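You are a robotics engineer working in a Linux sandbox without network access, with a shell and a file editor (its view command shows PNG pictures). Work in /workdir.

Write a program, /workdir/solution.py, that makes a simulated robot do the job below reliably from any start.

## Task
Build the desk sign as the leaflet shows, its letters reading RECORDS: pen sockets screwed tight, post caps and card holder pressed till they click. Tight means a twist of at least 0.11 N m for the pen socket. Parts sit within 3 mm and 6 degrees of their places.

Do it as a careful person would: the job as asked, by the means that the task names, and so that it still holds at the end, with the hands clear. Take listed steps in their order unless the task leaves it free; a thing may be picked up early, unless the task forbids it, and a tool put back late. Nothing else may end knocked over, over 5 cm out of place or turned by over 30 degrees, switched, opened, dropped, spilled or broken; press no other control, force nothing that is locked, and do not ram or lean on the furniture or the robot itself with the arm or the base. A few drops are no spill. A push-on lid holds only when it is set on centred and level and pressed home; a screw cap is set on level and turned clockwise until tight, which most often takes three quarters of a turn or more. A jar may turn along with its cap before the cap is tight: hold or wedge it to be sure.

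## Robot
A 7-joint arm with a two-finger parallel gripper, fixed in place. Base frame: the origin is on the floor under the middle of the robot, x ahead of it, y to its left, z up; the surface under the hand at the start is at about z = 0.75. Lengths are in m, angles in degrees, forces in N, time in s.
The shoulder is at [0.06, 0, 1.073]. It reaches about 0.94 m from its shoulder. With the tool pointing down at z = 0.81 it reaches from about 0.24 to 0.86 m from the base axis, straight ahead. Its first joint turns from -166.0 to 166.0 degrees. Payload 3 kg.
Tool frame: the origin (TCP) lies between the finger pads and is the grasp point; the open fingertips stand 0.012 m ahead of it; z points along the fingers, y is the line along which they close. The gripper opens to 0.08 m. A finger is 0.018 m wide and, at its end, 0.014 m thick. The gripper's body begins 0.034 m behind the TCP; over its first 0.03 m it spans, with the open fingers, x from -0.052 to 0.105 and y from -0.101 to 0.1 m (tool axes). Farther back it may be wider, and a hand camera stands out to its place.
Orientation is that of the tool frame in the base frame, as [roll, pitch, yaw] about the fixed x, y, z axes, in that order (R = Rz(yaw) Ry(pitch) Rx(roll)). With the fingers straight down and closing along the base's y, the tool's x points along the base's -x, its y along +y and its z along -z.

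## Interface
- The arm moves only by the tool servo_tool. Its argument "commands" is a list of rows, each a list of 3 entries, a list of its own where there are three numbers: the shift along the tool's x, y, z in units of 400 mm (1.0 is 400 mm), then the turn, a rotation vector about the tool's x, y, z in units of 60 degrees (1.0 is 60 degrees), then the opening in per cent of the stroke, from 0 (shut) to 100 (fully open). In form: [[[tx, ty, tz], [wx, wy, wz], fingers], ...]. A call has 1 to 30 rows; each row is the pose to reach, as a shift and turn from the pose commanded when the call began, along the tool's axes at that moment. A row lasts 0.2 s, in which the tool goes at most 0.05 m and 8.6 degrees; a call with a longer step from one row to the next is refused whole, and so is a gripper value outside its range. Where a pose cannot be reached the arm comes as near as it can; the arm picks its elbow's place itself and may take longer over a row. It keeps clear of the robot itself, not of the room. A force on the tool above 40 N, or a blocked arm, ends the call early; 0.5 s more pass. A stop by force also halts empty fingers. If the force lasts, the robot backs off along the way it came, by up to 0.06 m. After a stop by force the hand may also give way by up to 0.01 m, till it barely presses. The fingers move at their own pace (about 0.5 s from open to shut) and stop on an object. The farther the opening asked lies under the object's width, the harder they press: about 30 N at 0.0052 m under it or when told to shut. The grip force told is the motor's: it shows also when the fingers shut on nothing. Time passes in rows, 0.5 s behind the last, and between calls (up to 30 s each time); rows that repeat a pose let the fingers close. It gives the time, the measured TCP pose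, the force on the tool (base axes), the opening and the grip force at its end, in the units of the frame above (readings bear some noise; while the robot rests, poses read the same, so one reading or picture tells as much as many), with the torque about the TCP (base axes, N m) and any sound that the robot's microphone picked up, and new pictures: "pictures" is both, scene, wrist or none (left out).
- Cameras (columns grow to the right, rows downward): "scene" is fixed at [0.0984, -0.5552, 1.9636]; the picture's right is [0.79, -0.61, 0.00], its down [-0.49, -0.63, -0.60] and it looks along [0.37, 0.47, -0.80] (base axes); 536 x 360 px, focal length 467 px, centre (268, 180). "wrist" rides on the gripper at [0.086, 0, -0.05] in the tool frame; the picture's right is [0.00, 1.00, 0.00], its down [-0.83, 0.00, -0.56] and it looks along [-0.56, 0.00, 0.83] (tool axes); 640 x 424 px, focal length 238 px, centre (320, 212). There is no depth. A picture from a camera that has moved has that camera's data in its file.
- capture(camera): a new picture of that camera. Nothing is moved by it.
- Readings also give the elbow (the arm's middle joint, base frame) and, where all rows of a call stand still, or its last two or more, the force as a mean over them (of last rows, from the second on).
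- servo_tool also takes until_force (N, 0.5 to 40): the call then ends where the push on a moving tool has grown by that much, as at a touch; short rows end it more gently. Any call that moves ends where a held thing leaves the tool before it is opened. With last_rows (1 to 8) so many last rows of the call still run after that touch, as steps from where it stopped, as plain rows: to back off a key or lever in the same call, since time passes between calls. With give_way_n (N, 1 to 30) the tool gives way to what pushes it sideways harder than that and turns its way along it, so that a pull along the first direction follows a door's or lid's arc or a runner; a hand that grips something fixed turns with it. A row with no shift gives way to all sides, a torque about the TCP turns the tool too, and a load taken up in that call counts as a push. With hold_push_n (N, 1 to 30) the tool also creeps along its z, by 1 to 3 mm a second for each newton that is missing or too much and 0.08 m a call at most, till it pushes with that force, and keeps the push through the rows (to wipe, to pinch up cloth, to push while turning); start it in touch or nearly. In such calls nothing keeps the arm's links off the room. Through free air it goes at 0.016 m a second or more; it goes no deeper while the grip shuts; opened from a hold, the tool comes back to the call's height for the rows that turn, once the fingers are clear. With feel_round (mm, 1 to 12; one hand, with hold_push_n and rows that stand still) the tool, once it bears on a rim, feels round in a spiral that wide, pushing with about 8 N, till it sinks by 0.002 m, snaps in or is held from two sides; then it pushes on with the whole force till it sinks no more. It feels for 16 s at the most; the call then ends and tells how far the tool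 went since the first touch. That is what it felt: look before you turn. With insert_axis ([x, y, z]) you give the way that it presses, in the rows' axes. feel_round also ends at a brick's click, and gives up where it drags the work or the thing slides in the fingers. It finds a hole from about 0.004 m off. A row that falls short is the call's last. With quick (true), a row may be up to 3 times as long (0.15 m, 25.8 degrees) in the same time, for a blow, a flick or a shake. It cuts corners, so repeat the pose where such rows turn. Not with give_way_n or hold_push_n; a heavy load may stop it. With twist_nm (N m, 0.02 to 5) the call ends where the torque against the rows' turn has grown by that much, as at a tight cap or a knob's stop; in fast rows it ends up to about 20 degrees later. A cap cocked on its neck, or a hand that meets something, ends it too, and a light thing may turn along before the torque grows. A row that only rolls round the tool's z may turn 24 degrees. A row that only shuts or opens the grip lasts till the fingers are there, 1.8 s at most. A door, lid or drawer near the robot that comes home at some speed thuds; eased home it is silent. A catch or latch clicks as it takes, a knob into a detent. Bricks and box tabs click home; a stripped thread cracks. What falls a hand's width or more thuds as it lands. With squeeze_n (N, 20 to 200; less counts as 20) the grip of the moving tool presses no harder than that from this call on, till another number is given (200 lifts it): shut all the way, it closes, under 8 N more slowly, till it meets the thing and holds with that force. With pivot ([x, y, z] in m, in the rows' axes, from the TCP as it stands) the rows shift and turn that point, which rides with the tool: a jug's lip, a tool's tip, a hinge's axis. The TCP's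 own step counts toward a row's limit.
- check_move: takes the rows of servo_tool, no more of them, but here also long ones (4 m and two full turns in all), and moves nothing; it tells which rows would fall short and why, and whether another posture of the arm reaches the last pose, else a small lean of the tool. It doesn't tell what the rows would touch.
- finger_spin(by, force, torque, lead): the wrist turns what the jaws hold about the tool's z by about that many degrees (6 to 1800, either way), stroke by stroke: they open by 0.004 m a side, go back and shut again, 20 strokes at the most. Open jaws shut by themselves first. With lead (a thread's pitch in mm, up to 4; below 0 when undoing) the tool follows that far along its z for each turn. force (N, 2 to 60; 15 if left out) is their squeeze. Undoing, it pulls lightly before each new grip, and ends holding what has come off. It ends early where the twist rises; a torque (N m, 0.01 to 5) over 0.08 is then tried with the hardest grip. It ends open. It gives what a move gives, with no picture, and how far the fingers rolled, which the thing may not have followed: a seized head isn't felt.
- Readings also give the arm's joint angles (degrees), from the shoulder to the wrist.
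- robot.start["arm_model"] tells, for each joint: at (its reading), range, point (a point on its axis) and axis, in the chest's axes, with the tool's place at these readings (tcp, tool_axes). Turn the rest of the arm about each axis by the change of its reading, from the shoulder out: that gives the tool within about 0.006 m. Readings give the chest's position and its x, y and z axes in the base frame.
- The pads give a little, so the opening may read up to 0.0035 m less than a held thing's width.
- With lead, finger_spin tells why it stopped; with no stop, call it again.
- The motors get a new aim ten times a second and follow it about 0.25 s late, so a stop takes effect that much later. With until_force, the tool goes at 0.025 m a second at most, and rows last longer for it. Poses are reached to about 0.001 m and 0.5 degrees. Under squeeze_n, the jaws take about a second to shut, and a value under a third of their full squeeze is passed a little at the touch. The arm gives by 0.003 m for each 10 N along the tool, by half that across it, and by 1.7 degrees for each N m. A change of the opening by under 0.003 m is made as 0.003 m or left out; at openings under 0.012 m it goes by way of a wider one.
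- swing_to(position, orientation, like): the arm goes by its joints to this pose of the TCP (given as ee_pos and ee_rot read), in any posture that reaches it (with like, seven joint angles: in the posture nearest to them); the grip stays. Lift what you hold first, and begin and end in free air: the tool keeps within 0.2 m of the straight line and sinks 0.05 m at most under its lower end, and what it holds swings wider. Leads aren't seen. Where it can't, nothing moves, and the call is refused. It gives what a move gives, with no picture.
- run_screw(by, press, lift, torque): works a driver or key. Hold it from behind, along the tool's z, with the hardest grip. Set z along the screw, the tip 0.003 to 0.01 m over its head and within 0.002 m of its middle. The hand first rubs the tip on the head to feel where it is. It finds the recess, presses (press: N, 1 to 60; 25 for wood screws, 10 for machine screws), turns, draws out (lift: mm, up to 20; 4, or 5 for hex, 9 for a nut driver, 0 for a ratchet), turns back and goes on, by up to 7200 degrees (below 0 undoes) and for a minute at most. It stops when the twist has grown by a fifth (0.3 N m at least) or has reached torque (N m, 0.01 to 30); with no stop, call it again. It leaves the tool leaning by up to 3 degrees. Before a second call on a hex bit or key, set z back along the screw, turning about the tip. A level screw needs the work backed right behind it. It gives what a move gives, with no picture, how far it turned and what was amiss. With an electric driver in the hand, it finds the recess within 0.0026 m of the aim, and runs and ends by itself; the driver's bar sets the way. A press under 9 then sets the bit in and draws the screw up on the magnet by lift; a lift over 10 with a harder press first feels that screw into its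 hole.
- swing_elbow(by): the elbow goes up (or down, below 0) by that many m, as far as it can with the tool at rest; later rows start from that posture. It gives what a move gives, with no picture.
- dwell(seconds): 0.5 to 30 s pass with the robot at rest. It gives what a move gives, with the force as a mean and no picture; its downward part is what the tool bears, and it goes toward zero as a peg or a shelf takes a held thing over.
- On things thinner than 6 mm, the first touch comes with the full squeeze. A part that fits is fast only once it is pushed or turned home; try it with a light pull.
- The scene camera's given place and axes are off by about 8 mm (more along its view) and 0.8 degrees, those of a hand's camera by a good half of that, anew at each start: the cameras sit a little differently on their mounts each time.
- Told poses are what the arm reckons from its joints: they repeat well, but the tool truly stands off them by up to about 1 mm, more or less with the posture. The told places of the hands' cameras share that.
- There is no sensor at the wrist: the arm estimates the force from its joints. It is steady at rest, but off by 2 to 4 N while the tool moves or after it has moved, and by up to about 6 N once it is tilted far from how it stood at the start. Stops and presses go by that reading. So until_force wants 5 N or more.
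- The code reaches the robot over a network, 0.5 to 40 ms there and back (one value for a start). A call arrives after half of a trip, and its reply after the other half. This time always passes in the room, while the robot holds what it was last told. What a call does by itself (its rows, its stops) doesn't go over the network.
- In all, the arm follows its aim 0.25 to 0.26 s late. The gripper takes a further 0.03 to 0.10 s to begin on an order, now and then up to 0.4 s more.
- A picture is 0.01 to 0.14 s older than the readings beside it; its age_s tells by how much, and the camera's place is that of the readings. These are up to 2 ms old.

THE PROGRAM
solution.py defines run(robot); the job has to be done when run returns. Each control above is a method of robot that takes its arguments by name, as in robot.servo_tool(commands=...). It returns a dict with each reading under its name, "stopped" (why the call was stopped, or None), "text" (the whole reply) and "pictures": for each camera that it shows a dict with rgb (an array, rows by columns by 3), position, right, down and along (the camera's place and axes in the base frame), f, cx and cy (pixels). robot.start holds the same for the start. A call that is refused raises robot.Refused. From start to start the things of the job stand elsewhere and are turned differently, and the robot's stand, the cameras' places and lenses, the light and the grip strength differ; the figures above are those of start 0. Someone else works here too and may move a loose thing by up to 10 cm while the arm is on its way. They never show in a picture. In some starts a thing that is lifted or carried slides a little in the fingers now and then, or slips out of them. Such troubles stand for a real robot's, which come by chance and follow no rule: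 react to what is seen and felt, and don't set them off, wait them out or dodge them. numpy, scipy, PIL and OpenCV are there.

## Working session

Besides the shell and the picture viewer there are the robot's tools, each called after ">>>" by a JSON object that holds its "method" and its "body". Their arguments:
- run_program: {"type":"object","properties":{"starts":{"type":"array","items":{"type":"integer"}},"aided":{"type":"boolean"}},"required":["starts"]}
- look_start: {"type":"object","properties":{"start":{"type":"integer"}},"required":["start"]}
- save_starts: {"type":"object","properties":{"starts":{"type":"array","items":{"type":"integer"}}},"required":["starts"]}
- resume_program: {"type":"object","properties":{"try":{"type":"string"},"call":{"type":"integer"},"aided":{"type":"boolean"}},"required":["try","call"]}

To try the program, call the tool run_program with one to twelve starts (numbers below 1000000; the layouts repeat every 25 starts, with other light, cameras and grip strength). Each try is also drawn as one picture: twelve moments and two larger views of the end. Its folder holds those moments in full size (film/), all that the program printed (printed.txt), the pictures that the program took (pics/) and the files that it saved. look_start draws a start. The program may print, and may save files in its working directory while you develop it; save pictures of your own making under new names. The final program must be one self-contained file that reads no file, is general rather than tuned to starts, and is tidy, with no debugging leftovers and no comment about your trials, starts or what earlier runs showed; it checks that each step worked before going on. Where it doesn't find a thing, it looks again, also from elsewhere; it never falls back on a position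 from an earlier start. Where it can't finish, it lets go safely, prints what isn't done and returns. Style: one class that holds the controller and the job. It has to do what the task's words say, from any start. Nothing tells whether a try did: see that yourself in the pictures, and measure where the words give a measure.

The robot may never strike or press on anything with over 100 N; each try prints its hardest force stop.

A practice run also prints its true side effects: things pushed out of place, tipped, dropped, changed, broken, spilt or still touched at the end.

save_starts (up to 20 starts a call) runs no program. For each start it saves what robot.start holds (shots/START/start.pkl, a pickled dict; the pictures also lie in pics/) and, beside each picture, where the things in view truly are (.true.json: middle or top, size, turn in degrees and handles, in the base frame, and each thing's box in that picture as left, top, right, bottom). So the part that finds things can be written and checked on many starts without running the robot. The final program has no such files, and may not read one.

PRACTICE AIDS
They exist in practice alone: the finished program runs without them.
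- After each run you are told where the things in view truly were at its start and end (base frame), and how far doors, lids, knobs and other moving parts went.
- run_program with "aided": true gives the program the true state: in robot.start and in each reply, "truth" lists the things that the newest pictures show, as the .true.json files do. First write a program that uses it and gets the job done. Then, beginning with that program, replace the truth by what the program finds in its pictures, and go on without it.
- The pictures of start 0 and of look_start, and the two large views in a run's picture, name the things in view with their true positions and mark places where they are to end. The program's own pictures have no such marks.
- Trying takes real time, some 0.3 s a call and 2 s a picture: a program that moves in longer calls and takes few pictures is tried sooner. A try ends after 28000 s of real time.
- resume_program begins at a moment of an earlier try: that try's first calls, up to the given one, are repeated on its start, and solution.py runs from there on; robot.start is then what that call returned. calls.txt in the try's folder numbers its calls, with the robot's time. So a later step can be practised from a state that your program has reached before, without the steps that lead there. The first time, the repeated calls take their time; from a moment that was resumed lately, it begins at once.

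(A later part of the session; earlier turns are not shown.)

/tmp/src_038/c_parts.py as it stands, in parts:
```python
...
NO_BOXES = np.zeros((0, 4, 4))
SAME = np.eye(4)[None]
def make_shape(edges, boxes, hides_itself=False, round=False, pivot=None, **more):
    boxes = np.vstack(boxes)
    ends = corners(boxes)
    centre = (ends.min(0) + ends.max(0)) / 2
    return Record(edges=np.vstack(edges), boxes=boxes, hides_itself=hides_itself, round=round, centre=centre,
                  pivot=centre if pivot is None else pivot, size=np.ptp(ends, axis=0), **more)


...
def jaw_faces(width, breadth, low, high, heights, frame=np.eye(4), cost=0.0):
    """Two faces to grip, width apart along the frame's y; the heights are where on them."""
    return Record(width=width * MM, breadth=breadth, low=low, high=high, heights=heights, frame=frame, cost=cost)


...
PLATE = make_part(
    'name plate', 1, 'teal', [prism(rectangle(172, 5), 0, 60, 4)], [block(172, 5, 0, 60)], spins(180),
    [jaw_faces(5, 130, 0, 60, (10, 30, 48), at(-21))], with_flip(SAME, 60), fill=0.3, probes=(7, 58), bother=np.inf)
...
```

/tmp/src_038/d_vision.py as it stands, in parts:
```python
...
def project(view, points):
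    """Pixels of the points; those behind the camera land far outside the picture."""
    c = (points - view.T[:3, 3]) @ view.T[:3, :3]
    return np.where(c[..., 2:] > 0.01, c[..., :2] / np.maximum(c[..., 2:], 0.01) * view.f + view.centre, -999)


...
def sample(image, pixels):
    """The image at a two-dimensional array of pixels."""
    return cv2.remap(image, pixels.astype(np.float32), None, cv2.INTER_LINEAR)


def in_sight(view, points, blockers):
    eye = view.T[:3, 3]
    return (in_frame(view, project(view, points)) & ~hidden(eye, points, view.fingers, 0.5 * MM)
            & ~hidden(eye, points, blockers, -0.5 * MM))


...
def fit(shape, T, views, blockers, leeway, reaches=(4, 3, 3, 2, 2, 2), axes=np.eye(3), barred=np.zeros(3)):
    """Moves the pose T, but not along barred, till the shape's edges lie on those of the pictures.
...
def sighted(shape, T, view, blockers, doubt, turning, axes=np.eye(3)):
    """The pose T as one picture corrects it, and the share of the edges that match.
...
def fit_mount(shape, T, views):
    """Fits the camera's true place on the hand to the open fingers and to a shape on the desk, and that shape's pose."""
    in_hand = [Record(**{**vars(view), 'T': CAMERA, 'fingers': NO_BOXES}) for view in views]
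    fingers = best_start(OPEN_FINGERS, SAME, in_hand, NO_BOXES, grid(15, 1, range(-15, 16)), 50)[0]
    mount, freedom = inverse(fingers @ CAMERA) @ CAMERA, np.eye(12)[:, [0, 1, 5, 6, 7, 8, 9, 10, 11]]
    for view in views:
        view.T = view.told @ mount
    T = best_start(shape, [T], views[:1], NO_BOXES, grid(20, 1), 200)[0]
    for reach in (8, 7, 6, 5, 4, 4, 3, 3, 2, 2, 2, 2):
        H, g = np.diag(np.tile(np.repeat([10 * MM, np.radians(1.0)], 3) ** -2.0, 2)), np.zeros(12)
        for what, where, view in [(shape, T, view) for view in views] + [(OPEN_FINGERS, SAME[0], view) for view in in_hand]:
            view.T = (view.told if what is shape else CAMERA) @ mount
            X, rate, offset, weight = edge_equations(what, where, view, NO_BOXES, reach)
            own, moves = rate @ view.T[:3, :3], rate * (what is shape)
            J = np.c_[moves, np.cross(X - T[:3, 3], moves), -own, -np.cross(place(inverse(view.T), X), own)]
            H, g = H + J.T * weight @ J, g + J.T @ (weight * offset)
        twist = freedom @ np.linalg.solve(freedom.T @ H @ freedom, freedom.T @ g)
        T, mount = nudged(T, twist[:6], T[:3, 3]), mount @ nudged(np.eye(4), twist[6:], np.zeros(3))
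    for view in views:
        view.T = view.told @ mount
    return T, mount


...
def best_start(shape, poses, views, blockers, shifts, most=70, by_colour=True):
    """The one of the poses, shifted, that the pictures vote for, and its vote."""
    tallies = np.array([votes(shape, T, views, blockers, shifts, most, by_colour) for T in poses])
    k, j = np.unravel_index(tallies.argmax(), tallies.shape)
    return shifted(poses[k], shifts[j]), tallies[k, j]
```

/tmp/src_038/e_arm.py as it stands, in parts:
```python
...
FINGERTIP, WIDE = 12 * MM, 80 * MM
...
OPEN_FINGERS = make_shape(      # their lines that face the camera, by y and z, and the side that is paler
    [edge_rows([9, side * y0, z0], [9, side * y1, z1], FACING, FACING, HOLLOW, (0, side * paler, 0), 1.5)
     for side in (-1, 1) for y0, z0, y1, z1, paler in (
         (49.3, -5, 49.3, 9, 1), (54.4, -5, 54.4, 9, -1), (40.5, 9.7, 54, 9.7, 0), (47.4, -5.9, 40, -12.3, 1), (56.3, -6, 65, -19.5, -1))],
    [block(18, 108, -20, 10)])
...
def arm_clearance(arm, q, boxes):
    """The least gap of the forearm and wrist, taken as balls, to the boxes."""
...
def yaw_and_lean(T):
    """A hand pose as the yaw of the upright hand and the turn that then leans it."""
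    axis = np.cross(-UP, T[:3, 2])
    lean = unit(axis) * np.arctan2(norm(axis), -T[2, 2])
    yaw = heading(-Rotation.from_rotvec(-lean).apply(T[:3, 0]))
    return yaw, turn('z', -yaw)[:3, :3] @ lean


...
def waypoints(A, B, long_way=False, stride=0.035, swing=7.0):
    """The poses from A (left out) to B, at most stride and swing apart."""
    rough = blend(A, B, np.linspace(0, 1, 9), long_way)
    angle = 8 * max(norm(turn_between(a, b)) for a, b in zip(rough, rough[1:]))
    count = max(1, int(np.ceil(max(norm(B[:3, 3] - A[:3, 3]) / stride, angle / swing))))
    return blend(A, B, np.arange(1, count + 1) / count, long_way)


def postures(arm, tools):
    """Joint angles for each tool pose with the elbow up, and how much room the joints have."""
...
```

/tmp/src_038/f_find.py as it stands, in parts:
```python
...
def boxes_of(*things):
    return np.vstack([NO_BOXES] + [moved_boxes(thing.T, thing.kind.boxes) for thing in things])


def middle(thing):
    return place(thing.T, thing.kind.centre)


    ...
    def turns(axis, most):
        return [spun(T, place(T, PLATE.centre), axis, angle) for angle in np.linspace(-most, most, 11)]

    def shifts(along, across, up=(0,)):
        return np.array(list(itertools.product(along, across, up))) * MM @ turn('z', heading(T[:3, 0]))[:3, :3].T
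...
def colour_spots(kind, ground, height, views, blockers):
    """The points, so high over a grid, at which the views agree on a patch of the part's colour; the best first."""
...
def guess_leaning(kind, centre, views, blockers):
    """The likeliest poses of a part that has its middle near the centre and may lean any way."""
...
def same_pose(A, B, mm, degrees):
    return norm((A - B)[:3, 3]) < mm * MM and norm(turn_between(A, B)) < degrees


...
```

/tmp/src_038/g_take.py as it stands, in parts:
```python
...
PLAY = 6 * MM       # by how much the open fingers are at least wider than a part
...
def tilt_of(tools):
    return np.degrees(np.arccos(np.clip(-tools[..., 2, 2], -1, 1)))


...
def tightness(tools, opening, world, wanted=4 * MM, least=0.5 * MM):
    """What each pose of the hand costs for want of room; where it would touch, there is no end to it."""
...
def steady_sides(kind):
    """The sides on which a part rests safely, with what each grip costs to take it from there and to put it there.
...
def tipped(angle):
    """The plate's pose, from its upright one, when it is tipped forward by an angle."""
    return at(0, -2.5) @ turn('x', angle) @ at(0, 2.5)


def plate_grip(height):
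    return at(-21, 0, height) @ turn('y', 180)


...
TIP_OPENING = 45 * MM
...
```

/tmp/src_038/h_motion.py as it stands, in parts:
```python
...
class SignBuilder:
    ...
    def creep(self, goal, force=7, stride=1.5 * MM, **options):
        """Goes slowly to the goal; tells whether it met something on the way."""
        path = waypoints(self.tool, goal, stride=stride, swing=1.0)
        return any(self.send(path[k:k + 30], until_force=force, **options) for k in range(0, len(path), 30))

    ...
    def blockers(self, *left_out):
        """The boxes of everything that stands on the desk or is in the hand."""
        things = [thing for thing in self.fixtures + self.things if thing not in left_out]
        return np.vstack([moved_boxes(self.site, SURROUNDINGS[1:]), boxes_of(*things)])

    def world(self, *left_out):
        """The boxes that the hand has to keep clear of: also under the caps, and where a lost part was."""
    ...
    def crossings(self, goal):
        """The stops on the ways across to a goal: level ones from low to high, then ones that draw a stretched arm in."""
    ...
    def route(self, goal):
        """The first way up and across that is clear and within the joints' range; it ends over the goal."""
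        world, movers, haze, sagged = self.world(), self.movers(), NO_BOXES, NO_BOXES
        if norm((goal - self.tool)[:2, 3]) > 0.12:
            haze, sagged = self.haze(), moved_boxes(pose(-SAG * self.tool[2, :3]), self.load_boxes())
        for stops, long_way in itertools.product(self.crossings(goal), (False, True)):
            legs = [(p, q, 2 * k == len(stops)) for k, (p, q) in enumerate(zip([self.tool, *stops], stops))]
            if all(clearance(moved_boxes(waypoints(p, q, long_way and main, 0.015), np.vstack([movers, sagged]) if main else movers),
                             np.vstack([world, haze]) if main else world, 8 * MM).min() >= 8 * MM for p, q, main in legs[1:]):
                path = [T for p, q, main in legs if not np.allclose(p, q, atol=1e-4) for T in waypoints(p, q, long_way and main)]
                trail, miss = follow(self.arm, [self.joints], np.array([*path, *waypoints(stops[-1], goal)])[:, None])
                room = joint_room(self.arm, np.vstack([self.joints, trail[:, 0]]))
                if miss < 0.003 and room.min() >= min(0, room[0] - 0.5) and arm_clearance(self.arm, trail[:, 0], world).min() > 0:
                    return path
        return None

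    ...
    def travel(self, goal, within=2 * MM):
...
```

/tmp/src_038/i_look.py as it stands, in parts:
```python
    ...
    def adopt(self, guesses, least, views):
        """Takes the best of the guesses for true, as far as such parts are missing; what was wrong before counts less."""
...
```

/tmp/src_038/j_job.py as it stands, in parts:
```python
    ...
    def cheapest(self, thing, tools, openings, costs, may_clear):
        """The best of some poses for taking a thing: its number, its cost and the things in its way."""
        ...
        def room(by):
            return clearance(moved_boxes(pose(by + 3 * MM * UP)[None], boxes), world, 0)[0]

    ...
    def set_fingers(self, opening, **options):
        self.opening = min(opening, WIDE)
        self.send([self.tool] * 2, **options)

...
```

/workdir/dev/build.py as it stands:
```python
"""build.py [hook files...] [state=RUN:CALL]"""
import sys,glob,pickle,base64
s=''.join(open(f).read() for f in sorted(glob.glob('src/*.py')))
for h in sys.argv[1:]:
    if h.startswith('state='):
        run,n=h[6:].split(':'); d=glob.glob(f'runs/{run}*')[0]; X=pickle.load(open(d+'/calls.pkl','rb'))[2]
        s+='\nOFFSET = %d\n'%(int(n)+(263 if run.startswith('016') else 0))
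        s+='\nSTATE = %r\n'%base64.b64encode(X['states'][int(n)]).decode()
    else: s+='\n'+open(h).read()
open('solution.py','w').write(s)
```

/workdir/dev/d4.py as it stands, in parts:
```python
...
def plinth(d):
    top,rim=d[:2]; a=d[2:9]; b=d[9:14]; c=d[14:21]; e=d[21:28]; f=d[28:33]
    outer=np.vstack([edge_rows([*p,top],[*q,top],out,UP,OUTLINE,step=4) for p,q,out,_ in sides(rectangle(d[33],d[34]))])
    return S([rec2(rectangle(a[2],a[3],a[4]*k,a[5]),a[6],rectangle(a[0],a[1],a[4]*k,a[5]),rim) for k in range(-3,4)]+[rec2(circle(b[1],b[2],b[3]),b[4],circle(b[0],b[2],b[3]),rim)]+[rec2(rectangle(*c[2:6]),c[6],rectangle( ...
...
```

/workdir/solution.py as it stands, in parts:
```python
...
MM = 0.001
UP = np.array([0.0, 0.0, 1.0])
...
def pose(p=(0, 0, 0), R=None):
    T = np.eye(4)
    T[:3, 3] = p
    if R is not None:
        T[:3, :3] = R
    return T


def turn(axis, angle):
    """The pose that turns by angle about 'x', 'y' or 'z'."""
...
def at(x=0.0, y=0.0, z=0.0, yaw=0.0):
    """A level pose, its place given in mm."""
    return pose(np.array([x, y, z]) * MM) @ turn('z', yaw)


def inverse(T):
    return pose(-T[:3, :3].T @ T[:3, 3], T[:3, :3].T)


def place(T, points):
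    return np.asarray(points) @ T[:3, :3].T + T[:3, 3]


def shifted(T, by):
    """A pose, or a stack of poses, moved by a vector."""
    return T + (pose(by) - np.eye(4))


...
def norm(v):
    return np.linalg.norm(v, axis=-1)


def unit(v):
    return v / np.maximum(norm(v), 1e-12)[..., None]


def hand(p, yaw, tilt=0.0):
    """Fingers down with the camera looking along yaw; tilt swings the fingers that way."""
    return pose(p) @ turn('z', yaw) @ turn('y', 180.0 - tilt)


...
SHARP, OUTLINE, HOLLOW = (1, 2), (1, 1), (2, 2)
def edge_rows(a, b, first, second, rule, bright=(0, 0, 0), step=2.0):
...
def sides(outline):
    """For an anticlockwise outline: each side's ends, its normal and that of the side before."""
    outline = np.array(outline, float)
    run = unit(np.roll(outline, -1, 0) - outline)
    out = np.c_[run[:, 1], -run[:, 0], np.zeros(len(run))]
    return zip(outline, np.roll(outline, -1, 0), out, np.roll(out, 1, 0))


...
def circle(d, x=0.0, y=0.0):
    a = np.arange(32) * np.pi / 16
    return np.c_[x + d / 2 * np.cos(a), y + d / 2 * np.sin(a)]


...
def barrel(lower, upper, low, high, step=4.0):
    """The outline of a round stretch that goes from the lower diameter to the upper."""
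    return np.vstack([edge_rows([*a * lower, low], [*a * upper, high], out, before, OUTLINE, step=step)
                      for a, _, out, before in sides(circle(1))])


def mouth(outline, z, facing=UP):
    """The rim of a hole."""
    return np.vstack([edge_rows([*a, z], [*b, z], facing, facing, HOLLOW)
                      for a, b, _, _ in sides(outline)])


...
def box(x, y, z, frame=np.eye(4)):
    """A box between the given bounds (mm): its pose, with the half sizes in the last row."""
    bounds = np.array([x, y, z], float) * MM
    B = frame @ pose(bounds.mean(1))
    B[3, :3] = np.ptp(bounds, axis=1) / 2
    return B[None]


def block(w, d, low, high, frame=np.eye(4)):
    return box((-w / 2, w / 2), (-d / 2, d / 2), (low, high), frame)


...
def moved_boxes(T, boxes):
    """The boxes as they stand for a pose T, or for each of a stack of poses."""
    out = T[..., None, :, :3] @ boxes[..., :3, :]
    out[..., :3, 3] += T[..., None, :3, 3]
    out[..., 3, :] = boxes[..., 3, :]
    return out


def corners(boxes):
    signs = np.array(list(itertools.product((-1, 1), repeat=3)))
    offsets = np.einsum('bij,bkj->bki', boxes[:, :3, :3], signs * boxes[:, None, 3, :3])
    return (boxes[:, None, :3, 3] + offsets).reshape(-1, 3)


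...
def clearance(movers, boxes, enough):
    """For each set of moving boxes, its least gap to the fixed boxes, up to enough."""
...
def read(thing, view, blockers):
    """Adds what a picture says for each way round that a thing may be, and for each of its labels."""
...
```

```bash
cd /workdir && cat src/i_look.py
```

```text
    def find_plinth(self):
        """Finds the plinth, and with it the camera's true place on the hand."""
        picture = self.robot.start['pictures']['scene']
        for eye in ((0, -100, 270), (0, -160, 330), (0, -60, 240)):
            self.site = site = plinth_site(picture)
            self.fixtures = [make_thing(LEAFLET, site @ at(-10, 120))]
            front = heading(site[:3, 1])
            views = [self.look_near(site, (0, 0, 20), eye, yaw=front, tilt=0)]
            turns = [site @ turn('z', angle) for angle in range(-10, 11)]
            T = best_start(PLINTH, turns, views, NO_BOXES, grid(70, 2), 200)[0]
            T, match = fit(PLINTH, T, views, NO_BOXES, FREE[:3] + FLAT[3:])
            self.site = shifted(T, (DESK - T[2, 3]) * UP)
            if match > 0.5:
                break
            picture = self.robot.capture(camera='scene')['pictures']['scene']
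        else:
            raise Trouble('the plinth is not to be seen')
        self.fixtures = [make_thing(LEAFLET, self.site @ at(-10, 140))]
        for eye, yaw, tilt in (((0, -150, 170), 0, 15), ((-90, -50, 200), -70, 0), ((0, -30, 230), 0, -30),
                               ((90, -50, 200), 70, 0), ((20, 20, 220), 150, -15)):
            views.append(self.look_near(self.site, (0, -25, 20), eye, yaw=front + yaw, tilt=tilt))
        self.site, self.mount = fit_mount(PLINTH, self.site, views)
        self.plinth = make_thing(PLINTH, self.site)
        self.fixtures.append(self.plinth)

    def tour(self, stops, height):
        """Pictures of the desk from the stops that the hand can get to."""
        views = []
        for point, eye in stops:
            try:
                views.append(self.look_near(self.site, (*point, 0), (*eye, height)))
            except Trouble:
                continue
        return views

    def survey(self):
        """Finds the trays, the leaflet and the parts."""
        views, found = self.tour(TOUR, 270), []
        for kind, T in ((LETTER_TRAY, at(-325, 15)), (FITTINGS_TRAY, at(325, 15)), (LEAFLET, at(-10, 152))):
            turns = [self.site @ T @ turn('z', angle) for angle in np.arange(-15, 15.1, 1.5)]
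            T = best_start(kind, turns, views, NO_BOXES, grid(36, 3), 60)[0]
            found.append(make_thing(kind, *fit(kind, T, views, NO_BOXES, FLAT, (5, 4, 3, 2, 2))))
        self.trays, self.fixtures = found[:2], found + [self.plinth]
        self.balance(views)
        self.search(views, PARTS)

    def balance(self, views):
        """Takes the camera's colour cast and brightness from the trays and the desk."""
        def colour(points):
            return np.median(np.vstack([sample(view.rgb, project(view, points)[None])[0][in_sight(view, points, NO_BOXES)]
                                        for view in views]), 0)
        self.gains[:] = WOOD / colour(np.vstack([place(tray.T, grid(100, 20, (TRAY_TOP,))) for tray in self.trays]))
        desk = place(self.site @ at(0, -210), grid(80, 10) * [5, 1, 1])
        self.gains *= min(DESK_SHADE / (self.gains * colour(desk)).mean(), 1)

    def missing(self, kind):
        return kind.count - sum(thing.kind is kind for thing in self.things)

    def adopt(self, guesses, least, views):
        """Takes the best of the guesses for true, as far as such parts are missing; what was wrong before counts less."""
        guesses = list(guesses)
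        for thing in guesses:
            thing.worth = thing.score - 0.1 * sum(alike(thing, other) for other in self.lost)
        for thing in sorted(guesses, key=lambda guess: -guess.worth):
            hosts = [self.seated.get(host) for seat in self.tried if seat.kind is thing.kind for host in seat.hosts]
            if (min(thing.score, thing.worth + 0.1) > least and self.missing(thing.kind)
                    and not any(overlap(thing, other) for other in self.things if other not in hosts)):
                blockers = self.blockers()
                self.things.append(thing)
                for view in views:
                    read(thing, view, blockers)

    def level(self, points, grow=0.0):
        """The height of the desk, tray or plinth at the points."""
        z = np.full(points.shape[:-1], self.site[2, 3])
        for top in self.fixtures:
            if top.kind is not LEAFLET:
                half = top.kind.boxes[0, 3, :3]
                over = (np.abs(place(inverse(top.T), points)[..., :2]) < half[:2] + grow).all(-1)
                z = np.where(over, np.maximum(z, top.T[2, 3] + 2 * half[2]), z)
        return z

    def levels(self, point):
        """The heights on which a part near the point may rest."""
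        return sorted({float(self.level(point, grow)) for grow in (-0.015, 0, 0.015)})

    def at_rest(self, thing):
        """Whether a thing could lie so: not sunk into what bears it, and not in the air."""
        boxes = boxes_of(thing)[None]
        solid = [moved_boxes(top.T, LEAFLET.core) for top in self.fixtures if top.kind is LEAFLET]
        return (middle(thing)[2] > self.level(middle(thing)) + 1 * MM and clearance(boxes, self.world(), 5 * MM)[0] < 5 * MM
                and clearance(boxes, np.vstack([moved_boxes(self.site, SURROUNDINGS[1:]), *solid]), 0)[0] > -8 * MM)

    def search(self, views, kinds):
        """Finds the parts of these kinds that are missing and that the views show."""
        blockers = self.blockers()
        berths = [(kind, self.trays[tray].T @ T) for tray, kind, T in BERTHS]
        berths += [(seat.kind, self.plinth.T @ seat.T) for seat in self.tried if seat not in self.seated]
        self.adopt([refined(kind, T, best_views(views, kind, T, blockers, 5), blockers)
                    for kind, T in berths if kind in kinds and self.missing(kind)], 0.3, views)
        x, y = np.meshgrid(np.arange(-600, 560, 4), np.arange(-400, 360, 4))
        points = place(self.site, np.dstack([x, y, 0 * x]) * MM)
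        points[..., 2] = self.level(points)
        blockers, guesses = self.blockers(), []
        for kind in filter(self.missing, kinds):
            spots = itertools.chain(*zip(*(colour_spots(kind, points, height * MM, views, blockers) for height in kind.probes)))
            for count, spot in enumerate(itertools.islice(spots, 20), 1):
                guesses += filter(self.at_rest, guess_at(kind, spot, self.levels(spot), views, blockers))
                good = {tuple(np.round(middle(g) / 0.02)) for g in guesses if g.kind is kind and g.score > 0.55}
                if count >= self.missing(kind) + 3 and len(good) >= self.missing(kind):
                    break
        self.adopt(guesses, 0.45, views)
        for kind in filter(self.missing, kinds):
            free = [g for g in guesses if g.kind is kind and not any(overlap(g, o) for o in self.things)]
            for guess in sorted(free, key=lambda g: -g.score)[:2]:
                self.adopt(filter(self.at_rest, guess_leaning(kind, middle(guess), views, self.blockers())), 0.45, views)

    def look_round(self, point, radius, height, count):
        """Pictures of a point from several sides."""
        x, y, _ = place(inverse(self.site), point) / MM
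        turns = np.radians(-90 + 360 * np.arange(count) / count)
        return self.tour([((x, y), (x + radius * np.cos(a), y + radius * np.sin(a))) for a in turns], height)

    def seek(self, kind):
        """Looks for missing parts: where one was last, then all over the desk, each time from other places."""
        places = [middle(thing) for thing in self.lost if thing.kind is kind]
        for wide in (False, True) if places else (True,):
            if self.missing(kind):
                stops = TOUR[::-1] + self.chance.uniform(-50, 50, (len(TOUR), 1, 2))
                views = self.tour(stops, 230) if wide else self.look_round(places[-1], 80, 220, 3)
                for top in (self.plinth, *self.trays):
                    self.follow_up(top, views)
                self.review(views)
                self.search(views, PARTS)

    def forget(self, thing):
        self.things.remove(thing)
        self.lost.append(thing)
        self.seated = {seat: other for seat, other in self.seated.items() if other is not thing}

    def review(self, views):
        """Forgets the things that the views should show well and don't."""
        fast = [self.seated.get(seat) for seat in self.fastened]
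        for thing in [thing for thing in self.things if thing is not self.held and thing not in fast]:
            kind, blockers = thing.kind, self.blockers(thing)
            some = [view for view in best_views(views, kind, thing.T, blockers, 3) if norm(view.T[:3, 3] - middle(thing)) < 0.35
                    and edges_in_view(kind, thing.T, view, blockers).share > 0.6]
            if len(some) > 1 and fit(kind, thing.T, some, blockers, (1, 1, 1, 2, 2, 2), (3, 2, 2))[1] < 0.25:
                self.forget(thing)

    def load(self, top):
        """The parts that stand on the plinth or on a tray."""
        return [thing for thing in self.things if thing is not self.held
                and (np.abs(place(inverse(top.T), middle(thing))[:2]) < top.kind.boxes[0, 3, :2]).all()]

    def follow_up(self, top, views, far=True):
        """Fits the plinth or a tray to new pictures, and moves all that stands on it along."""
        load = self.load(top)
        fixed = {thing: seat.T for seat, thing in self.seated.items()} if top is self.plinth else {
            thing: inverse(top.T) @ thing.T for thing in load}
        edges = np.vstack([top.kind.edges[:0]] + [moved_edges(T, thing.kind.edges) for thing, T in fixed.items()])
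        shape = make_shape([top.kind.edges, edges[edges[:, 2] > 2 * top.kind.boxes[0, 3, 2]]],
                           [block(1, 1, 0, 1), top.kind.boxes[1:], *(moved_boxes(T, thing.kind.boxes) for thing, T in fixed.items())], True)
        blockers = self.blockers(top, *fixed)
        shown = sorted(((edges_in_view(shape, top.T, view, blockers).X, view) for view in views), key=lambda pair: -len(pair[0]))
        views = [view for points, view in shown[:6] if len(points) > (150 if far else 40)]
        if not views:
            return 0.0
        T, match = fit(shape, top.T, views, blockers, FLAT, (5, 4, 3, 2, 2))
        for enough, shifts, angles in ((0.8, grid(9, 1), np.arange(-3, 4)), (0.4 * far, grid(105, 3), np.arange(-15, 16, 1.5))):
            if match < enough:
                turns = [spun(top.T, shown[0][0].mean(0), UP, angle) for angle in angles]
                start = best_start(shape, turns, views[:2], blockers, shifts, 150)[0]
                other, better = fit(shape, start, views, blockers, FLAT, (5, 4, 3, 2, 2))
                if better > 1.1 * match:
                    T, match = other, better
        if match > 0.3:
            for thing in load:
                thing.T = T @ inverse(top.T) @ thing.T
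            top.T = T
        return match

    def check_plinth(self):
        """Looks at the whole plinth, which may have moved."""
        front = heading(self.plinth.T[:3, 1])
        views = [self.look_near(self.plinth.T, (0, -20, 20), (0, -110, 250), yaw=front, tilt=0)]
        if self.follow_up(self.plinth, views) < 0.35:
            raise Trouble('the plinth is not where it was')

    def refit(self, thing, view, reach=12):
        """Fits a thing that is at rest to one more picture; tells whether it may be there."""
        kind, blockers = thing.kind, self.blockers(thing)
        turning = (kind.wobble, kind.wobble, 5) if leans_in_hole(kind, thing.T) else (0.01, 0.01, 5)
        if edges_in_view(kind, thing.T, view, blockers).share < 0.25:
            return True
        T, thing.score = sighted(kind, thing.T, view, blockers, (1.5, 1.5, 0.6), turning)
        if thing.score < 0.8:
            angles = np.linspace(-reach, reach, 7) * 0.04 / norm(kind.size) if abs(thing.T[2, 2]) < 0.97 or not kind.round else [0]
            turns, shifts = [spun(thing.T, middle(thing), UP, angle) for angle in angles], grid(reach, 0.75)
            if leans_in_hole(kind, thing.T):
                turns, shifts = leanings(kind, thing.T, 1.3 * reach), grid(1.5, 1.5)
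            start = best_start(kind, turns, [view], blockers, shifts, 120)[0]
            other, match = sighted(kind, start, view, blockers, (3, 3, 0.6), turning)
            if match > 1.2 * thing.score + 0.05:
                T, thing.score = other, match
        if thing.score > 0.33:
            thing.T = shifted(T, (thing.T[2, 3] - T[2, 3]) * UP)
            read(thing, view, blockers)
        return thing.score > 0.33

    def make_sure_of(self, thing, view, reach=12):
        if not self.refit(thing, view, reach):
            self.forget(thing)
            raise Trouble(f'the {thing.kind.name} is not where it was')

    def look_again(self, thing):
        """Finds out from close by which way up a part lies."""
        kind, views, blockers = thing.kind, self.look_round(middle(thing), 70, 160, 3), self.blockers(thing)
        guesses = [refined(kind, thing.T, views, blockers)]
        guesses += filter(self.at_rest, guess_at(kind, middle(thing), self.levels(middle(thing)), views, blockers))
        thing.T = max(guesses, key=lambda guess: guess.score).T

    def inspect(self, thing, sure):
        """Looks at a thing's telling faces, one after the other, till sure() holds."""
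        normals = [thing.T[:3, 2], -thing.T[:3, 2]] + [thing.T[:3, 1], -thing.T[:3, 1]] * bool(thing.kind.prints)
        sights = [unit(normal + 0.9 * UP) for normal in normals if normal[2] > -0.5]
        for sight in sorted(sights, key=lambda sight: norm(middle(thing) + 0.15 * sight - self.tool[:3, 3])):
            if sure():
                break
            try:
                view = self.look_at(middle(thing), middle(thing) + 0.15 * sight)
            except Trouble:
                continue
            self.make_sure_of(thing, view)
```

```bash
cd /workdir && python dev/build.py && cp solution.py /tmp/before_tidy.py && awk 'length>120 {print FILENAME":"FNR": "$0}' src/*.py | wc -l && awk 'length>120 {print FILENAME":"FNR": "$0}' src/*.py
```

```text
46
src/c_parts.py:106:     [jaw_faces(12, 88, 0, 52, (10, 26, 42)), jaw_faces(52, 12, -44, 44, (-32, 0, 32), at(z=26) @ turn('y', 90) @ ACROSS, 3.0)],
src/c_parts.py:112: PEN_EDGES = [barrel(2.5, 7.9, 1, 7.5, 0.25), barrel(10.8, 10.35, 14, 92), barrel(10.35, 7.9, 94, 131), mouth(circle(7.4), 131.5),
src/c_parts.py:113:              *(edge_rows([*a, z], [*b, z], out, out, HOLLOW) for a, b, out, _ in list(sides(circle(11)))[::2] for z in (60, 64.3))]
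src/d_vision.py:123:     return fit(shape, T, [view], blockers, (4, 4, 4, *turning), (5, 4, 3, 2, 2), axes, axes @ unit(sight / np.square(doubt)))
src/d_vision.py:127:     """Fits the camera's true place on the hand to the open fingers and to a shape on the desk, and that shape's pose."""
src/d_vision.py:136:         for what, where, view in [(shape, T, view) for view in views] + [(OPEN_FINGERS, SAME[0], view) for view in in_hand]:
src/e_arm.py:10:     box((-53, -20), (-32, 32), (-85, -43)), box((25, 85), (-9, 9), (-92, -58)), box((-17, 17), (-12, 12), (-28, 1), CAMERA)])
src/e_arm.py:17:          (49.3, -5, 49.3, 9, 1), (54.4, -5, 54.4, 9, -1), (40.5, 9.7, 54, 9.7, 0), (47.4, -5.9, 40, -12.3, 1), (56.3, -6, 65, -19.5, -1))],
src/f_find.py:47:         for left, right, front, back, weight in ((-440, -210, -95, 130, 1), (205, 445, -95, 130, 1), (-155, 155, -80, 75, -1),
src/f_find.py:141:     return [T, best_start(PLATE, turns(T[:3, 0], 35), views, blockers, shifts(*[range(-8, 9, 2)] * 2, range(0, 25, 2)), 150)[0]]
src/f_find.py:195:     return np.einsum('ij,nij->n', a.T[:3, :3], (b.T @ np.vstack(b.kind.ways[:, None] @ b.kind.twins))[:, :3, :3]).max() > 2.9
src/g_take.py:29:         kind.cache['grips'] = Record(T=kind.twins[:, None] @ T[free], width=width[free], cost=cost[free], touch=touch[free])
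src/g_take.py:59:     cost[free] = np.where(body > least + MM, 4 * (1 - fingers[free] / wanted) ** 2 + 4 * (1 - body / roomy) ** 2, np.inf)
src/g_take.py:80:                 kind.cache['sides'].append(Record(T=poses[0], poses=poses, risks=risks, take=cost[0], put=cost.min((0, 1))))
src/g_take.py:129:     R = (Rotation.from_rotvec(skew * UP) * Rotation.from_rotvec(0.13 * tilt * tools[:, :3, 1] + 0.1 * lean * tools[:, :3, 0]))
src/g_take.py:133:     whole = 2 * np.abs(np.einsum('nkj,nj->nk', corners(boxes_of(thing)) - tools[:, None, :3, 3], tools[:, :3, 1])).max(1)
src/g_take.py:159:         yield poses, (tilt_of(poses) / 20) ** 4, unit(ways * [1, 1, 0]), False      # slanting fingertips skid on a flat top
src/g_take.py:190: EDGE_GRIPS = np.array([at(x, 0, 30) @ turn('x', 90) @ twin @ at(z=1.3) @ turn('y', tilt) @ at(9 * np.sign(tilt), 0, -FINGERTIP / MM)
src/g_take.py:193: IN_GAP = np.array([at(-162 - PLINTH_TOP * np.tan(np.radians(angle)), 0, 0, 90) @ tipped(angle) for angle in range(40, 66, 2)])
src/g_take.py:201:     path = np.array([T @ tipped(angle - lean) @ at(0, -2.5, 60) @ turn('x', -angle) @ at(0, TIP_OPENING / 2 / MM) @ plate_grip(0)
src/h_motion.py:117:         """The stops on the ways across to a goal: level ones from low to high, then ones that draw a stretched arm in."""
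src/h_motion.py:135:             if all(clearance(moved_boxes(waypoints(p, q, long_way and main, 0.015), np.vstack([movers, sagged]) if main else movers),
src/h_motion.py:136:                              np.vstack([world, haze]) if main else world, 8 * MM).min() >= 8 * MM for p, q, main in legs[1:]):
src/h_motion.py:137:                 path = [T for p, q, main in legs if not np.allclose(p, q, atol=1e-4) for T in waypoints(p, q, long_way and main)]
src/h_motion.py:140:                 if miss < 0.003 and room.min() >= min(0, room[0] - 0.5) and arm_clearance(self.arm, trail[:, 0], world).min() > 0:
src/i_look.py:51:             return np.median(np.vstack([sample(view.rgb, project(view, points)[None])[0][in_sight(view, points, NO_BOXES)]
src/i_look.py:61:         """Takes the best of the guesses for true, as far as such parts are missing; what was wrong before counts less."""
src/i_look.py:92:         return (middle(thing)[2] > self.level(middle(thing)) + 1 * MM and clearance(boxes, self.world(), 5 * MM)[0] < 5 * MM
src/i_look.py:107:             spots = itertools.chain(*zip(*(colour_spots(kind, points, height * MM, views, blockers) for height in kind.probes)))
src/i_look.py:117:                 self.adopt(filter(self.at_rest, guess_leaning(kind, middle(guess), views, self.blockers())), 0.45, views)
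src/i_look.py:147:             some = [view for view in best_views(views, kind, thing.T, blockers, 3) if norm(view.T[:3, 3] - middle(thing)) < 0.35
src/i_look.py:164:                            [block(1, 1, 0, 1), top.kind.boxes[1:], *(moved_boxes(T, thing.kind.boxes) for thing, T in fixed.items())], True)
src/i_look.py:166:         shown = sorted(((edges_in_view(shape, top.T, view, blockers).X, view) for view in views), key=lambda pair: -len(pair[0]))
src/i_look.py:171:         for enough, shifts, angles in ((0.8, grid(9, 1), np.arange(-3, 4)), (0.4 * far, grid(105, 3), np.arange(-15, 16, 1.5))):
src/i_look.py:199:             angles = np.linspace(-reach, reach, 7) * 0.04 / norm(kind.size) if abs(thing.T[2, 2]) < 0.97 or not kind.round else [0]
src/j_job.py:10:             costs = costs + 2 * ((norm((tools - T)[:, :3, 3]) < 15 * MM) & (np.einsum('nij,ij->n', tools[:, :3, :3], T[:3, :3]) > 2.9))
src/j_job.py:19:                 best = Record(cost=total[k], number=some[k], T=inverse(thing.T) @ tools[some[k]], opening=openings[some[k]],
src/j_job.py:48:         same = [side for side in steady_sides(kind) if ((side.T @ kind.twins)[:, 2, :3] @ stop.side.T[2, :3]).max() > 0.9]
src/j_job.py:51:         best = self.cheapest(thing, tools.reshape(-1, 4, 4), np.tile(options.width + PLAY, len(tools)), costs.ravel(), freely)
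src/j_job.py:150:         if np.isinf(tightness(tool[None], grip.opening, world, least=-1.5 * MM)[0]) or postures(self.arm, [tool])[1] < 1:
src/j_job.py:213:         T, match = sighted(kind, thing.T, view, blockers, (3, 0.3, 0.5) if thing.felt else (1, 0.3, 1.5), (0.5, 1.5, 0.5), axes)
src/j_job.py:334:                 if not self.creep(end, 12, (1.5 if is_tray else 3) * MM) or norm((end - self.tool)[:3, 3]) > left - 1 * MM:
src/j_job.py:424:             if thing.kind is PLATE and not squared and (thing.score < 0.5 or not same_pose(thing.in_hand, thing.gripped, 2, 1.3)):
src/j_job.py:446:                 sank = self.send([self.tool] * 3, hold_push_n=10, feel_round=feel, insert_axis=(-self.tool[2, :3]).tolist())
src/j_job.py:469:             top = shifted(self.tool, place(self.plinth.T @ seat.T, thing.kind.size * UP) + FINGERTIP * UP - self.tool[:3, 3])
src/j_job.py:617:             worth = np.array([[thing.evidence[:, LETTER.labels.index(other.label)].max() for other in seats] for thing in loose])
```

```bash
cd /workdir && cat dev/ed.py && cat > /tmp/tidy.py <<'EOF'
exec(open('dev/ed.py').read())
c,d,e,f,g,h,i,j='src/c_parts.py','src/d_vision.py','src/e_arm.py','src/f_find.py','src/g_take.py','src/h_motion.py','src/i_look.py','src/j_job.py'
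def S(p,a,b):
    s=open(p).read(); assert s.count(a)==1,(p,a,s.count(a)); open(p,'w').write(s.replace(a,b))
S(c,"(10, 26, 42)), jaw_faces(52","(10, 26, 42)),\n     jaw_faces(52")
S(c,"""PEN_EDGES = [barrel(2.5, 7.9, 1, 7.5, 0.25), barrel(10.8, 10.35, 14, 92), barrel(10.35, 7.9, 94, 131), mouth(circle(7.4), 131.5),
             *(edge_rows([*a, z], [*b, z], out, out, HOLLOW) for a, b, out, _ in list(sides(circle(11)))[::2] for z in (60, 64.3))]""",
"""PEN_EDGES = [barrel(2.5, 7.9, 1, 7.5, 0.25), barrel(10.8, 10.35, 14, 92), barrel(10.35, 7.9, 94, 131),
             mouth(circle(7.4), 131.5),
             *(edge_rows([*a, z], [*b, z], out, out, HOLLOW)
               for a, b, out, _ in list(sides(circle(11)))[::2] for z in (60, 64.3))]""")
S(d,"""    return fit(shape, T, [view], blockers, (4, 4, 4, *turning), (5, 4, 3, 2, 2), axes, axes @ unit(sight / np.square(doubt)))""",
"""    barred = axes @ unit(sight / np.square(doubt))
    return fit(shape, T, [view], blockers, (4, 4, 4, *turning), (5, 4, 3, 2, 2), axes, barred)""")
S(d,"Fits the camera's true place on the hand to the open fingers and to a shape on the desk, and that shape's pose.","The pose of a shape on the desk and the camera's true place on the hand, fitted to it and to the open fingers.")
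S(d,"""    for reach in (8, 7, 6, 5, 4, 4, 3, 3, 2, 2, 2, 2):
""","""    own_views = [(OPEN_FINGERS, SAME[0], view) for view in in_hand]
    for reach in (8, 7, 6, 5, 4, 4, 3, 3, 2, 2, 2, 2):
""")
S(d,"[(shape, T, view) for view in views] + [(OPEN_FINGERS, SAME[0], view) for view in in_hand]:","[(shape, T, view) for view in views] + own_views:")
S(e,"box((25, 85), (-9, 9), (-92, -58)), box((-17","box((25, 85), (-9, 9), (-92, -58)),\n    box((-17")
S(e,"(40.5, 9.7, 54, 9.7, 0), (47.4","(40.5, 9.7, 54, 9.7, 0),\n         (47.4")
S(f,"""        for left, right, front, back, weight in ((-440, -210, -95, 130, 1), (205, 445, -95, 130, 1), (-155, 155, -80, 75, -1),
                                                 (-450, 450, -200, -120, -1), (-520, -460, -100, 130, -0.3)):""",
"""        for left, right, front, back, weight in (
                (-440, -210, -95, 130, 1), (205, 445, -95, 130, 1), (-155, 155, -80, 75, -1),
                (-450, 450, -200, -120, -1), (-520, -460, -100, 130, -0.3)):""")
S(f,"""    return [T, best_start(PLATE, turns(T[:3, 0], 35), views, blockers, shifts(*[range(-8, 9, 2)] * 2, range(0, 25, 2)), 150)[0]]""",
"""    raised = shifts(range(-8, 9, 2), range(-8, 9, 2), range(0, 25, 2))
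    return [T, best_start(PLATE, turns(T[:3, 0], 35), views, blockers, raised, 150)[0]]""")
S(f,"""    return np.einsum('ij,nij->n', a.T[:3, :3], (b.T @ np.vstack(b.kind.ways[:, None] @ b.kind.twins))[:, :3, :3]).max() > 2.9""",
"""    poses = b.T @ np.vstack(b.kind.ways[:, None] @ b.kind.twins)
    return np.einsum('ij,nij->n', a.T[:3, :3], poses[:, :3, :3]).max() > 2.9""")
S(g,"width=width[free], cost=cost[free], touch=touch[free])","width=width[free], cost=cost[free],\n                                     touch=touch[free])")
S(g,"""    cost[free] = np.where(body > least + MM, 4 * (1 - fingers[free] / wanted) ** 2 + 4 * (1 - body / roomy) ** 2, np.inf)""",
"""    cramped = 4 * (1 - fingers[free] / wanted) ** 2 + 4 * (1 - body / roomy) ** 2
    cost[free] = np.where(body > least + MM, cramped, np.inf)""")
S(g,"risks=risks, take=cost[0], put=cost.min((0, 1))))","risks=risks,\n                                                  take=cost[0], put=cost.min((0, 1))))")
S(g,"""    R = (Rotation.from_rotvec(skew * UP) * Rotation.from_rotvec(0.13 * tilt * tools[:, :3, 1] + 0.1 * lean * tools[:, :3, 0]))""",
"""    R = (Rotation.from_rotvec(skew * UP)
         * Rotation.from_rotvec(0.13 * tilt * tools[:, :3, 1] + 0.1 * lean * tools[:, :3, 0]))""")
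S(g,"""    whole = 2 * np.abs(np.einsum('nkj,nj->nk', corners(boxes_of(thing)) - tools[:, None, :3, 3], tools[:, :3, 1])).max(1)""",
"""    ends = corners(boxes_of(thing)) - tools[:, None, :3, 3]
    whole = 2 * np.abs(np.einsum('nkj,nj->nk', ends, tools[:, :3, 1])).max(1)""")
S(g,"""        yield poses, (tilt_of(poses) / 20) ** 4, unit(ways * [1, 1, 0]), False      # slanting fingertips skid on a flat top""",
"""        skidding = (tilt_of(poses) / 20) ** 4       # slanting fingertips skid on a flat top
        yield poses, skidding, unit(ways * [1, 1, 0]), False""")
S(g,"@ turn('y', tilt) @ at(9 * np.sign(tilt), 0, -FINGERTIP / MM)\n","@ turn('y', tilt)\n                       @ at(9 * np.sign(tilt), 0, -FINGERTIP / MM)\n")
S(g,"@ tipped(angle) for angle in range(40, 66, 2)])","@ tipped(angle)\n                   for angle in range(40, 66, 2)])")
S(g,"""@ turn('x', -angle) @ at(0, TIP_OPENING / 2 / MM) @ plate_grip(0)
                     for angle in np.linspace(lean, 20, 20)])""","""@ turn('x', -angle)
                     @ at(0, TIP_OPENING / 2 / MM) @ plate_grip(0) for angle in np.linspace(lean, 20, 20)])""")
S(h,"The stops on the ways across to a goal: level ones from low to high, then ones that draw a stretched arm in.","The stops on the ways to a goal: level ones from low to high, then ones that draw a stretched arm in.")
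S(h,"""        for stops, long_way in itertools.product(self.crossings(goal), (False, True)):
            legs = [(p, q, 2 * k == len(stops)) for k, (p, q) in enumerate(zip([self.tool, *stops], stops))]
            if all(clearance(moved_boxes(waypoints(p, q, long_way and main, 0.015), np.vstack([movers, sagged]) if main else movers),
                             np.vstack([world, haze]) if main else world, 8 * MM).min() >= 8 * MM for p, q, main in legs[1:]):
                path = [T for p, q, main in legs if not np.allclose(p, q, atol=1e-4) for T in waypoints(p, q, long_way and main)]
""","""
        def is_clear(p, q, main, long_way):
            own, others = (np.vstack([movers, sagged]), np.vstack([world, haze])) if main else (movers, world)
            swept = moved_boxes(waypoints(p, q, long_way and main, 0.015), own)
            return clearance(swept, others, 8 * MM).min() >= 8 * MM

        for stops, long_way in itertools.product(self.crossings(goal), (False, True)):
            legs = [(p, q, 2 * k == len(stops)) for k, (p, q) in enumerate(zip([self.tool, *stops], stops))]
            if all(is_clear(*leg, long_way) for leg in legs[1:]):
                path = [T for p, q, main in legs if not np.allclose(p, q, atol=1e-4)
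                        for T in waypoints(p, q, long_way and main)]
""")
S(h,"""                if miss < 0.003 and room.min() >= min(0, room[0] - 0.5) and arm_clearance(self.arm, trail[:, 0], world).min() > 0:""",
"""                if (miss < 0.003 and room.min() >= min(0, room[0] - 0.5)
                        and arm_clearance(self.arm, trail[:, 0], world).min() > 0):""")
S(i,"""            return np.median(np.vstack([sample(view.rgb, project(view, points)[None])[0][in_sight(view, points, NO_BOXES)]
                                        for view in views]), 0)""",
"""            seen = [sample(view.rgb, project(view, points)[None])[0][in_sight(view, points, NO_BOXES)]
                    for view in views]
            return np.median(np.vstack(seen), 0)""")
S(i,"Takes the best of the guesses for true, as far as such parts are missing; what was wrong before counts less.","Takes the best guesses for true, as far as such parts are missing; what was wrong before counts less.")
S(i,"+ 1 * MM and clearance(boxes, self.world(), 5 * MM)[0] < 5 * MM\n","+ 1 * MM\n                and clearance(boxes, self.world(), 5 * MM)[0] < 5 * MM\n")
S(i,"""            spots = itertools.chain(*zip(*(colour_spots(kind, points, height * MM, views, blockers) for height in kind.probes)))
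""","""            by_height = [colour_spots(kind, points, height * MM, views, blockers) for height in kind.probes]
            spots = itertools.chain(*zip(*by_height))
""")
S(i,"""                self.adopt(filter(self.at_rest, guess_leaning(kind, middle(guess), views, self.blockers())), 0.45, views)""",
"""                leaners = guess_leaning(kind, middle(guess), views, self.blockers())
                self.adopt(filter(self.at_rest, leaners), 0.45, views)""")
S(i,"blockers, 3) if norm(view.T[:3, 3] - middle(thing)) < 0.35\n","blockers, 3)\n                    if norm(view.T[:3, 3] - middle(thing)) < 0.35\n")
S(i,"""        shape = make_shape([top.kind.edges, edges[edges[:, 2] > 2 * top.kind.boxes[0, 3, 2]]],
                           [block(1, 1, 0, 1), top.kind.boxes[1:], *(moved_boxes(T, thing.kind.boxes) for thing, T in fixed.items())], True)""",
"""        boxes = [moved_boxes(T, thing.kind.boxes) for thing, T in fixed.items()]
        shape = make_shape([top.kind.edges, edges[edges[:, 2] > 2 * top.kind.boxes[0, 3, 2]]],
                           [block(1, 1, 0, 1), top.kind.boxes[1:], *boxes], True)""")
S(i,"view) for view in views), key=lambda pair: -len(pair[0]))","view) for view in views),\n                       key=lambda pair: -len(pair[0]))")
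S(i,"np.arange(-3, 4)), (0.4 * far","np.arange(-3, 4)),\n                                       (0.4 * far")
S(i,"""            angles = np.linspace(-reach, reach, 7) * 0.04 / norm(kind.size) if abs(thing.T[2, 2]) < 0.97 or not kind.round else [0]
""","""            shows_turn = abs(thing.T[2, 2]) < 0.97 or not kind.round
            angles = np.linspace(-reach, reach, 7) * 0.04 / norm(kind.size) if shows_turn else [0]
""")
S(j,"""            costs = costs + 2 * ((norm((tools - T)[:, :3, 3]) < 15 * MM) & (np.einsum('nij,ij->n', tools[:, :3, :3], T[:3, :3]) > 2.9))""",
"""            same_turn = np.einsum('nij,ij->n', tools[:, :3, :3], T[:3, :3]) > 2.9
            costs = costs + 2 * (same_turn & (norm((tools - T)[:, :3, 3]) < 15 * MM))""")
S(j,"""T=inverse(thing.T) @ tools[some[k]], opening=openings[some[k]],
                              rough=False, in_the_way""","""T=inverse(thing.T) @ tools[some[k]],
                              opening=openings[some[k]], rough=False,
                              in_the_way""")
S(j,"for side in steady_sides(kind) if ((side.T","for side in steady_sides(kind)\n                if ((side.T")
S(j,"""        best = self.cheapest(thing, tools.reshape(-1, 4, 4), np.tile(options.width + PLAY, len(tools)), costs.ravel(), freely)""",
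"""        openings = np.tile(options.width + PLAY, len(tools))
        best = self.cheapest(thing, tools.reshape(-1, 4, 4), openings, costs.ravel(), freely)""")
S(j,"""        if np.isinf(tightness(tool[None], grip.opening, world, least=-1.5 * MM)[0]) or postures(self.arm, [tool])[1] < 1:""",
"""        if (np.isinf(tightness(tool[None], grip.opening, world, least=-1.5 * MM)[0])
                or postures(self.arm, [tool])[1] < 1):""")
S(j,"""        T, match = sighted(kind, thing.T, view, blockers, (3, 0.3, 0.5) if thing.felt else (1, 0.3, 1.5), (0.5, 1.5, 0.5), axes)""",
"""        doubt = (3, 0.3, 0.5) if thing.felt else (1, 0.3, 1.5)
        T, match = sighted(kind, thing.T, view, blockers, doubt, (0.5, 1.5, 0.5), axes)""")
S(j,"""                if not self.creep(end, 12, (1.5 if is_tray else 3) * MM) or norm((end - self.tool)[:3, 3]) > left - 1 * MM:""",
"""                caught = self.creep(end, 12, (1.5 if is_tray else 3) * MM)
                if not caught or norm((end - self.tool)[:3, 3]) > left - 1 * MM:""")
S(j,"""            if thing.kind is PLATE and not squared and (thing.score < 0.5 or not same_pose(thing.in_hand, thing.gripped, 2, 1.3)):""",
"""            in_doubt = thing.score < 0.5 or not same_pose(thing.in_hand, thing.gripped, 2, 1.3)
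            if thing.kind is PLATE and in_doubt and not squared:""")
S(j,"feel_round=feel, insert_axis","feel_round=feel,\n                                 insert_axis")
S(j,"""            top = shifted(self.tool, place(self.plinth.T @ seat.T, thing.kind.size * UP) + FINGERTIP * UP - self.tool[:3, 3])
            self.set_fingers(0)
            self.travel(hand(top[:3, 3] + 10 * MM * UP, yaw_and_lean(top)[0]), 1 * MM)""",
"""            top, yaw = place(self.plinth.T @ seat.T, thing.kind.size * UP), yaw_and_lean(self.tool)[0]
            self.set_fingers(0)
            self.travel(hand(top + (FINGERTIP + 10 * MM) * UP, yaw), 1 * MM)""")
S(j,".max() for other in seats] for thing in loose])",".max() for other in seats]\n                              for thing in loose])")
EOF
python /tmp/tidy.py && awk 'length>120 {print FILENAME":"FNR": "$0}' src/*.py; python dev/build.py && python -c "import ast;ast.parse(open('solution.py').read())" && grep -n "gripped" src/j_job.py | head -20
```

```text
def sub(p,a,b,n=1):
    p=_f(p); s=open(p).read(); assert a in s,(p,a); open(p,'w').write(s.replace(a,b) if n==0 else s.replace(a,b,n))
def cut(p,a,b,new):
    p=_f(p); s=open(p).read(); i=s.index(a); j=s.index(b,i) if b else len(s); open(p,'w').write(s[:i]+new+s[j:])
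def _f(p):
    import glob
    return glob.glob(f'/workdir/src/{p}_*.py')[0] if len(p)==1 else '/workdir/'+p
169:        thing.in_hand = thing.gripped = self.between_fingers(inverse(self.tool) @ thing.T, kind)
214:        kind, blockers, gripped = thing.kind, self.blockers(thing), self.tool @ thing.gripped
217:            return max(((T - gripped) @ inverse(thing.gripped))[2, 3] - 2 * MM, 0) / 0.03
223:        starts = [(thing.T, 30), (gripped, 3)] + [(shifted(thing.T, -sag * MM * UP), 9) for sag in (12, 24, 36)]
237:        thing.in_hand = thing.gripped
256:        thing.gripped = thing.in_hand
281:        plate.width, plate.in_hand, plate.gripped = 5 * MM, inverse(plate_grip(56.5)), inverse(plate_grip(34))
431:            in_doubt = thing.score < 0.5 or not same_pose(thing.in_hand, thing.gripped, 2, 1.3)
```

```bash
cd /workdir && python dev/build.py dev/hook.py && (OMP_NUM_THREADS=1 python dev/smoke.py 0 12 & OMP_NUM_THREADS=1 python dev/smoke.py 19 22; wait); cat dev/off.py | head -40
```

```text
19 28 takes 3 slides, 808 s moving, cpu 51: the sign is built
0 29 takes 4 slides, 845 s moving, cpu 52: the sign is built
12 27 takes 2 slides, 741 s moving, cpu 36: the sign is built
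22 26 takes 1 slides, 750 s moving, cpu 48: the sign is built
"""exec this for offline work on a run: thaw(run, call) gives the builder's state."""
_n=__name__; __name__='x'
exec(open('dev/rv.py').read())
for _f in ['\n'.join(open(f).read() for f in sorted(glob.glob('src/[h-z]_*.py'))), open('dev/hook.py').read()]: exec(_f)
del print; __name__=_n
def thaw(X,n):
    B=Dev.__new__(Dev); vars(B).update(Unpick(io.BytesIO(X['states'][n])).load()); B.robot=Record(calls=[]); B.clicked=False; vars(B).pop('haze',0); vars(B).setdefault('drawn',{}); B.slack=0
    for t in B.things+B.fixtures: t.bother=getattr(t.kind,'bother',np.inf); t.felt=False; vars(t).setdefault('laid',0); vars(t).setdefault('gripped',t.in_hand); vars(t).setdefault('lay',t.T)
    vars(B).setdefault('failed',[]); vars(B).setdefault('chance',np.random.default_rng(0))
    B.tried=Counter(B.tried)
    return B
```

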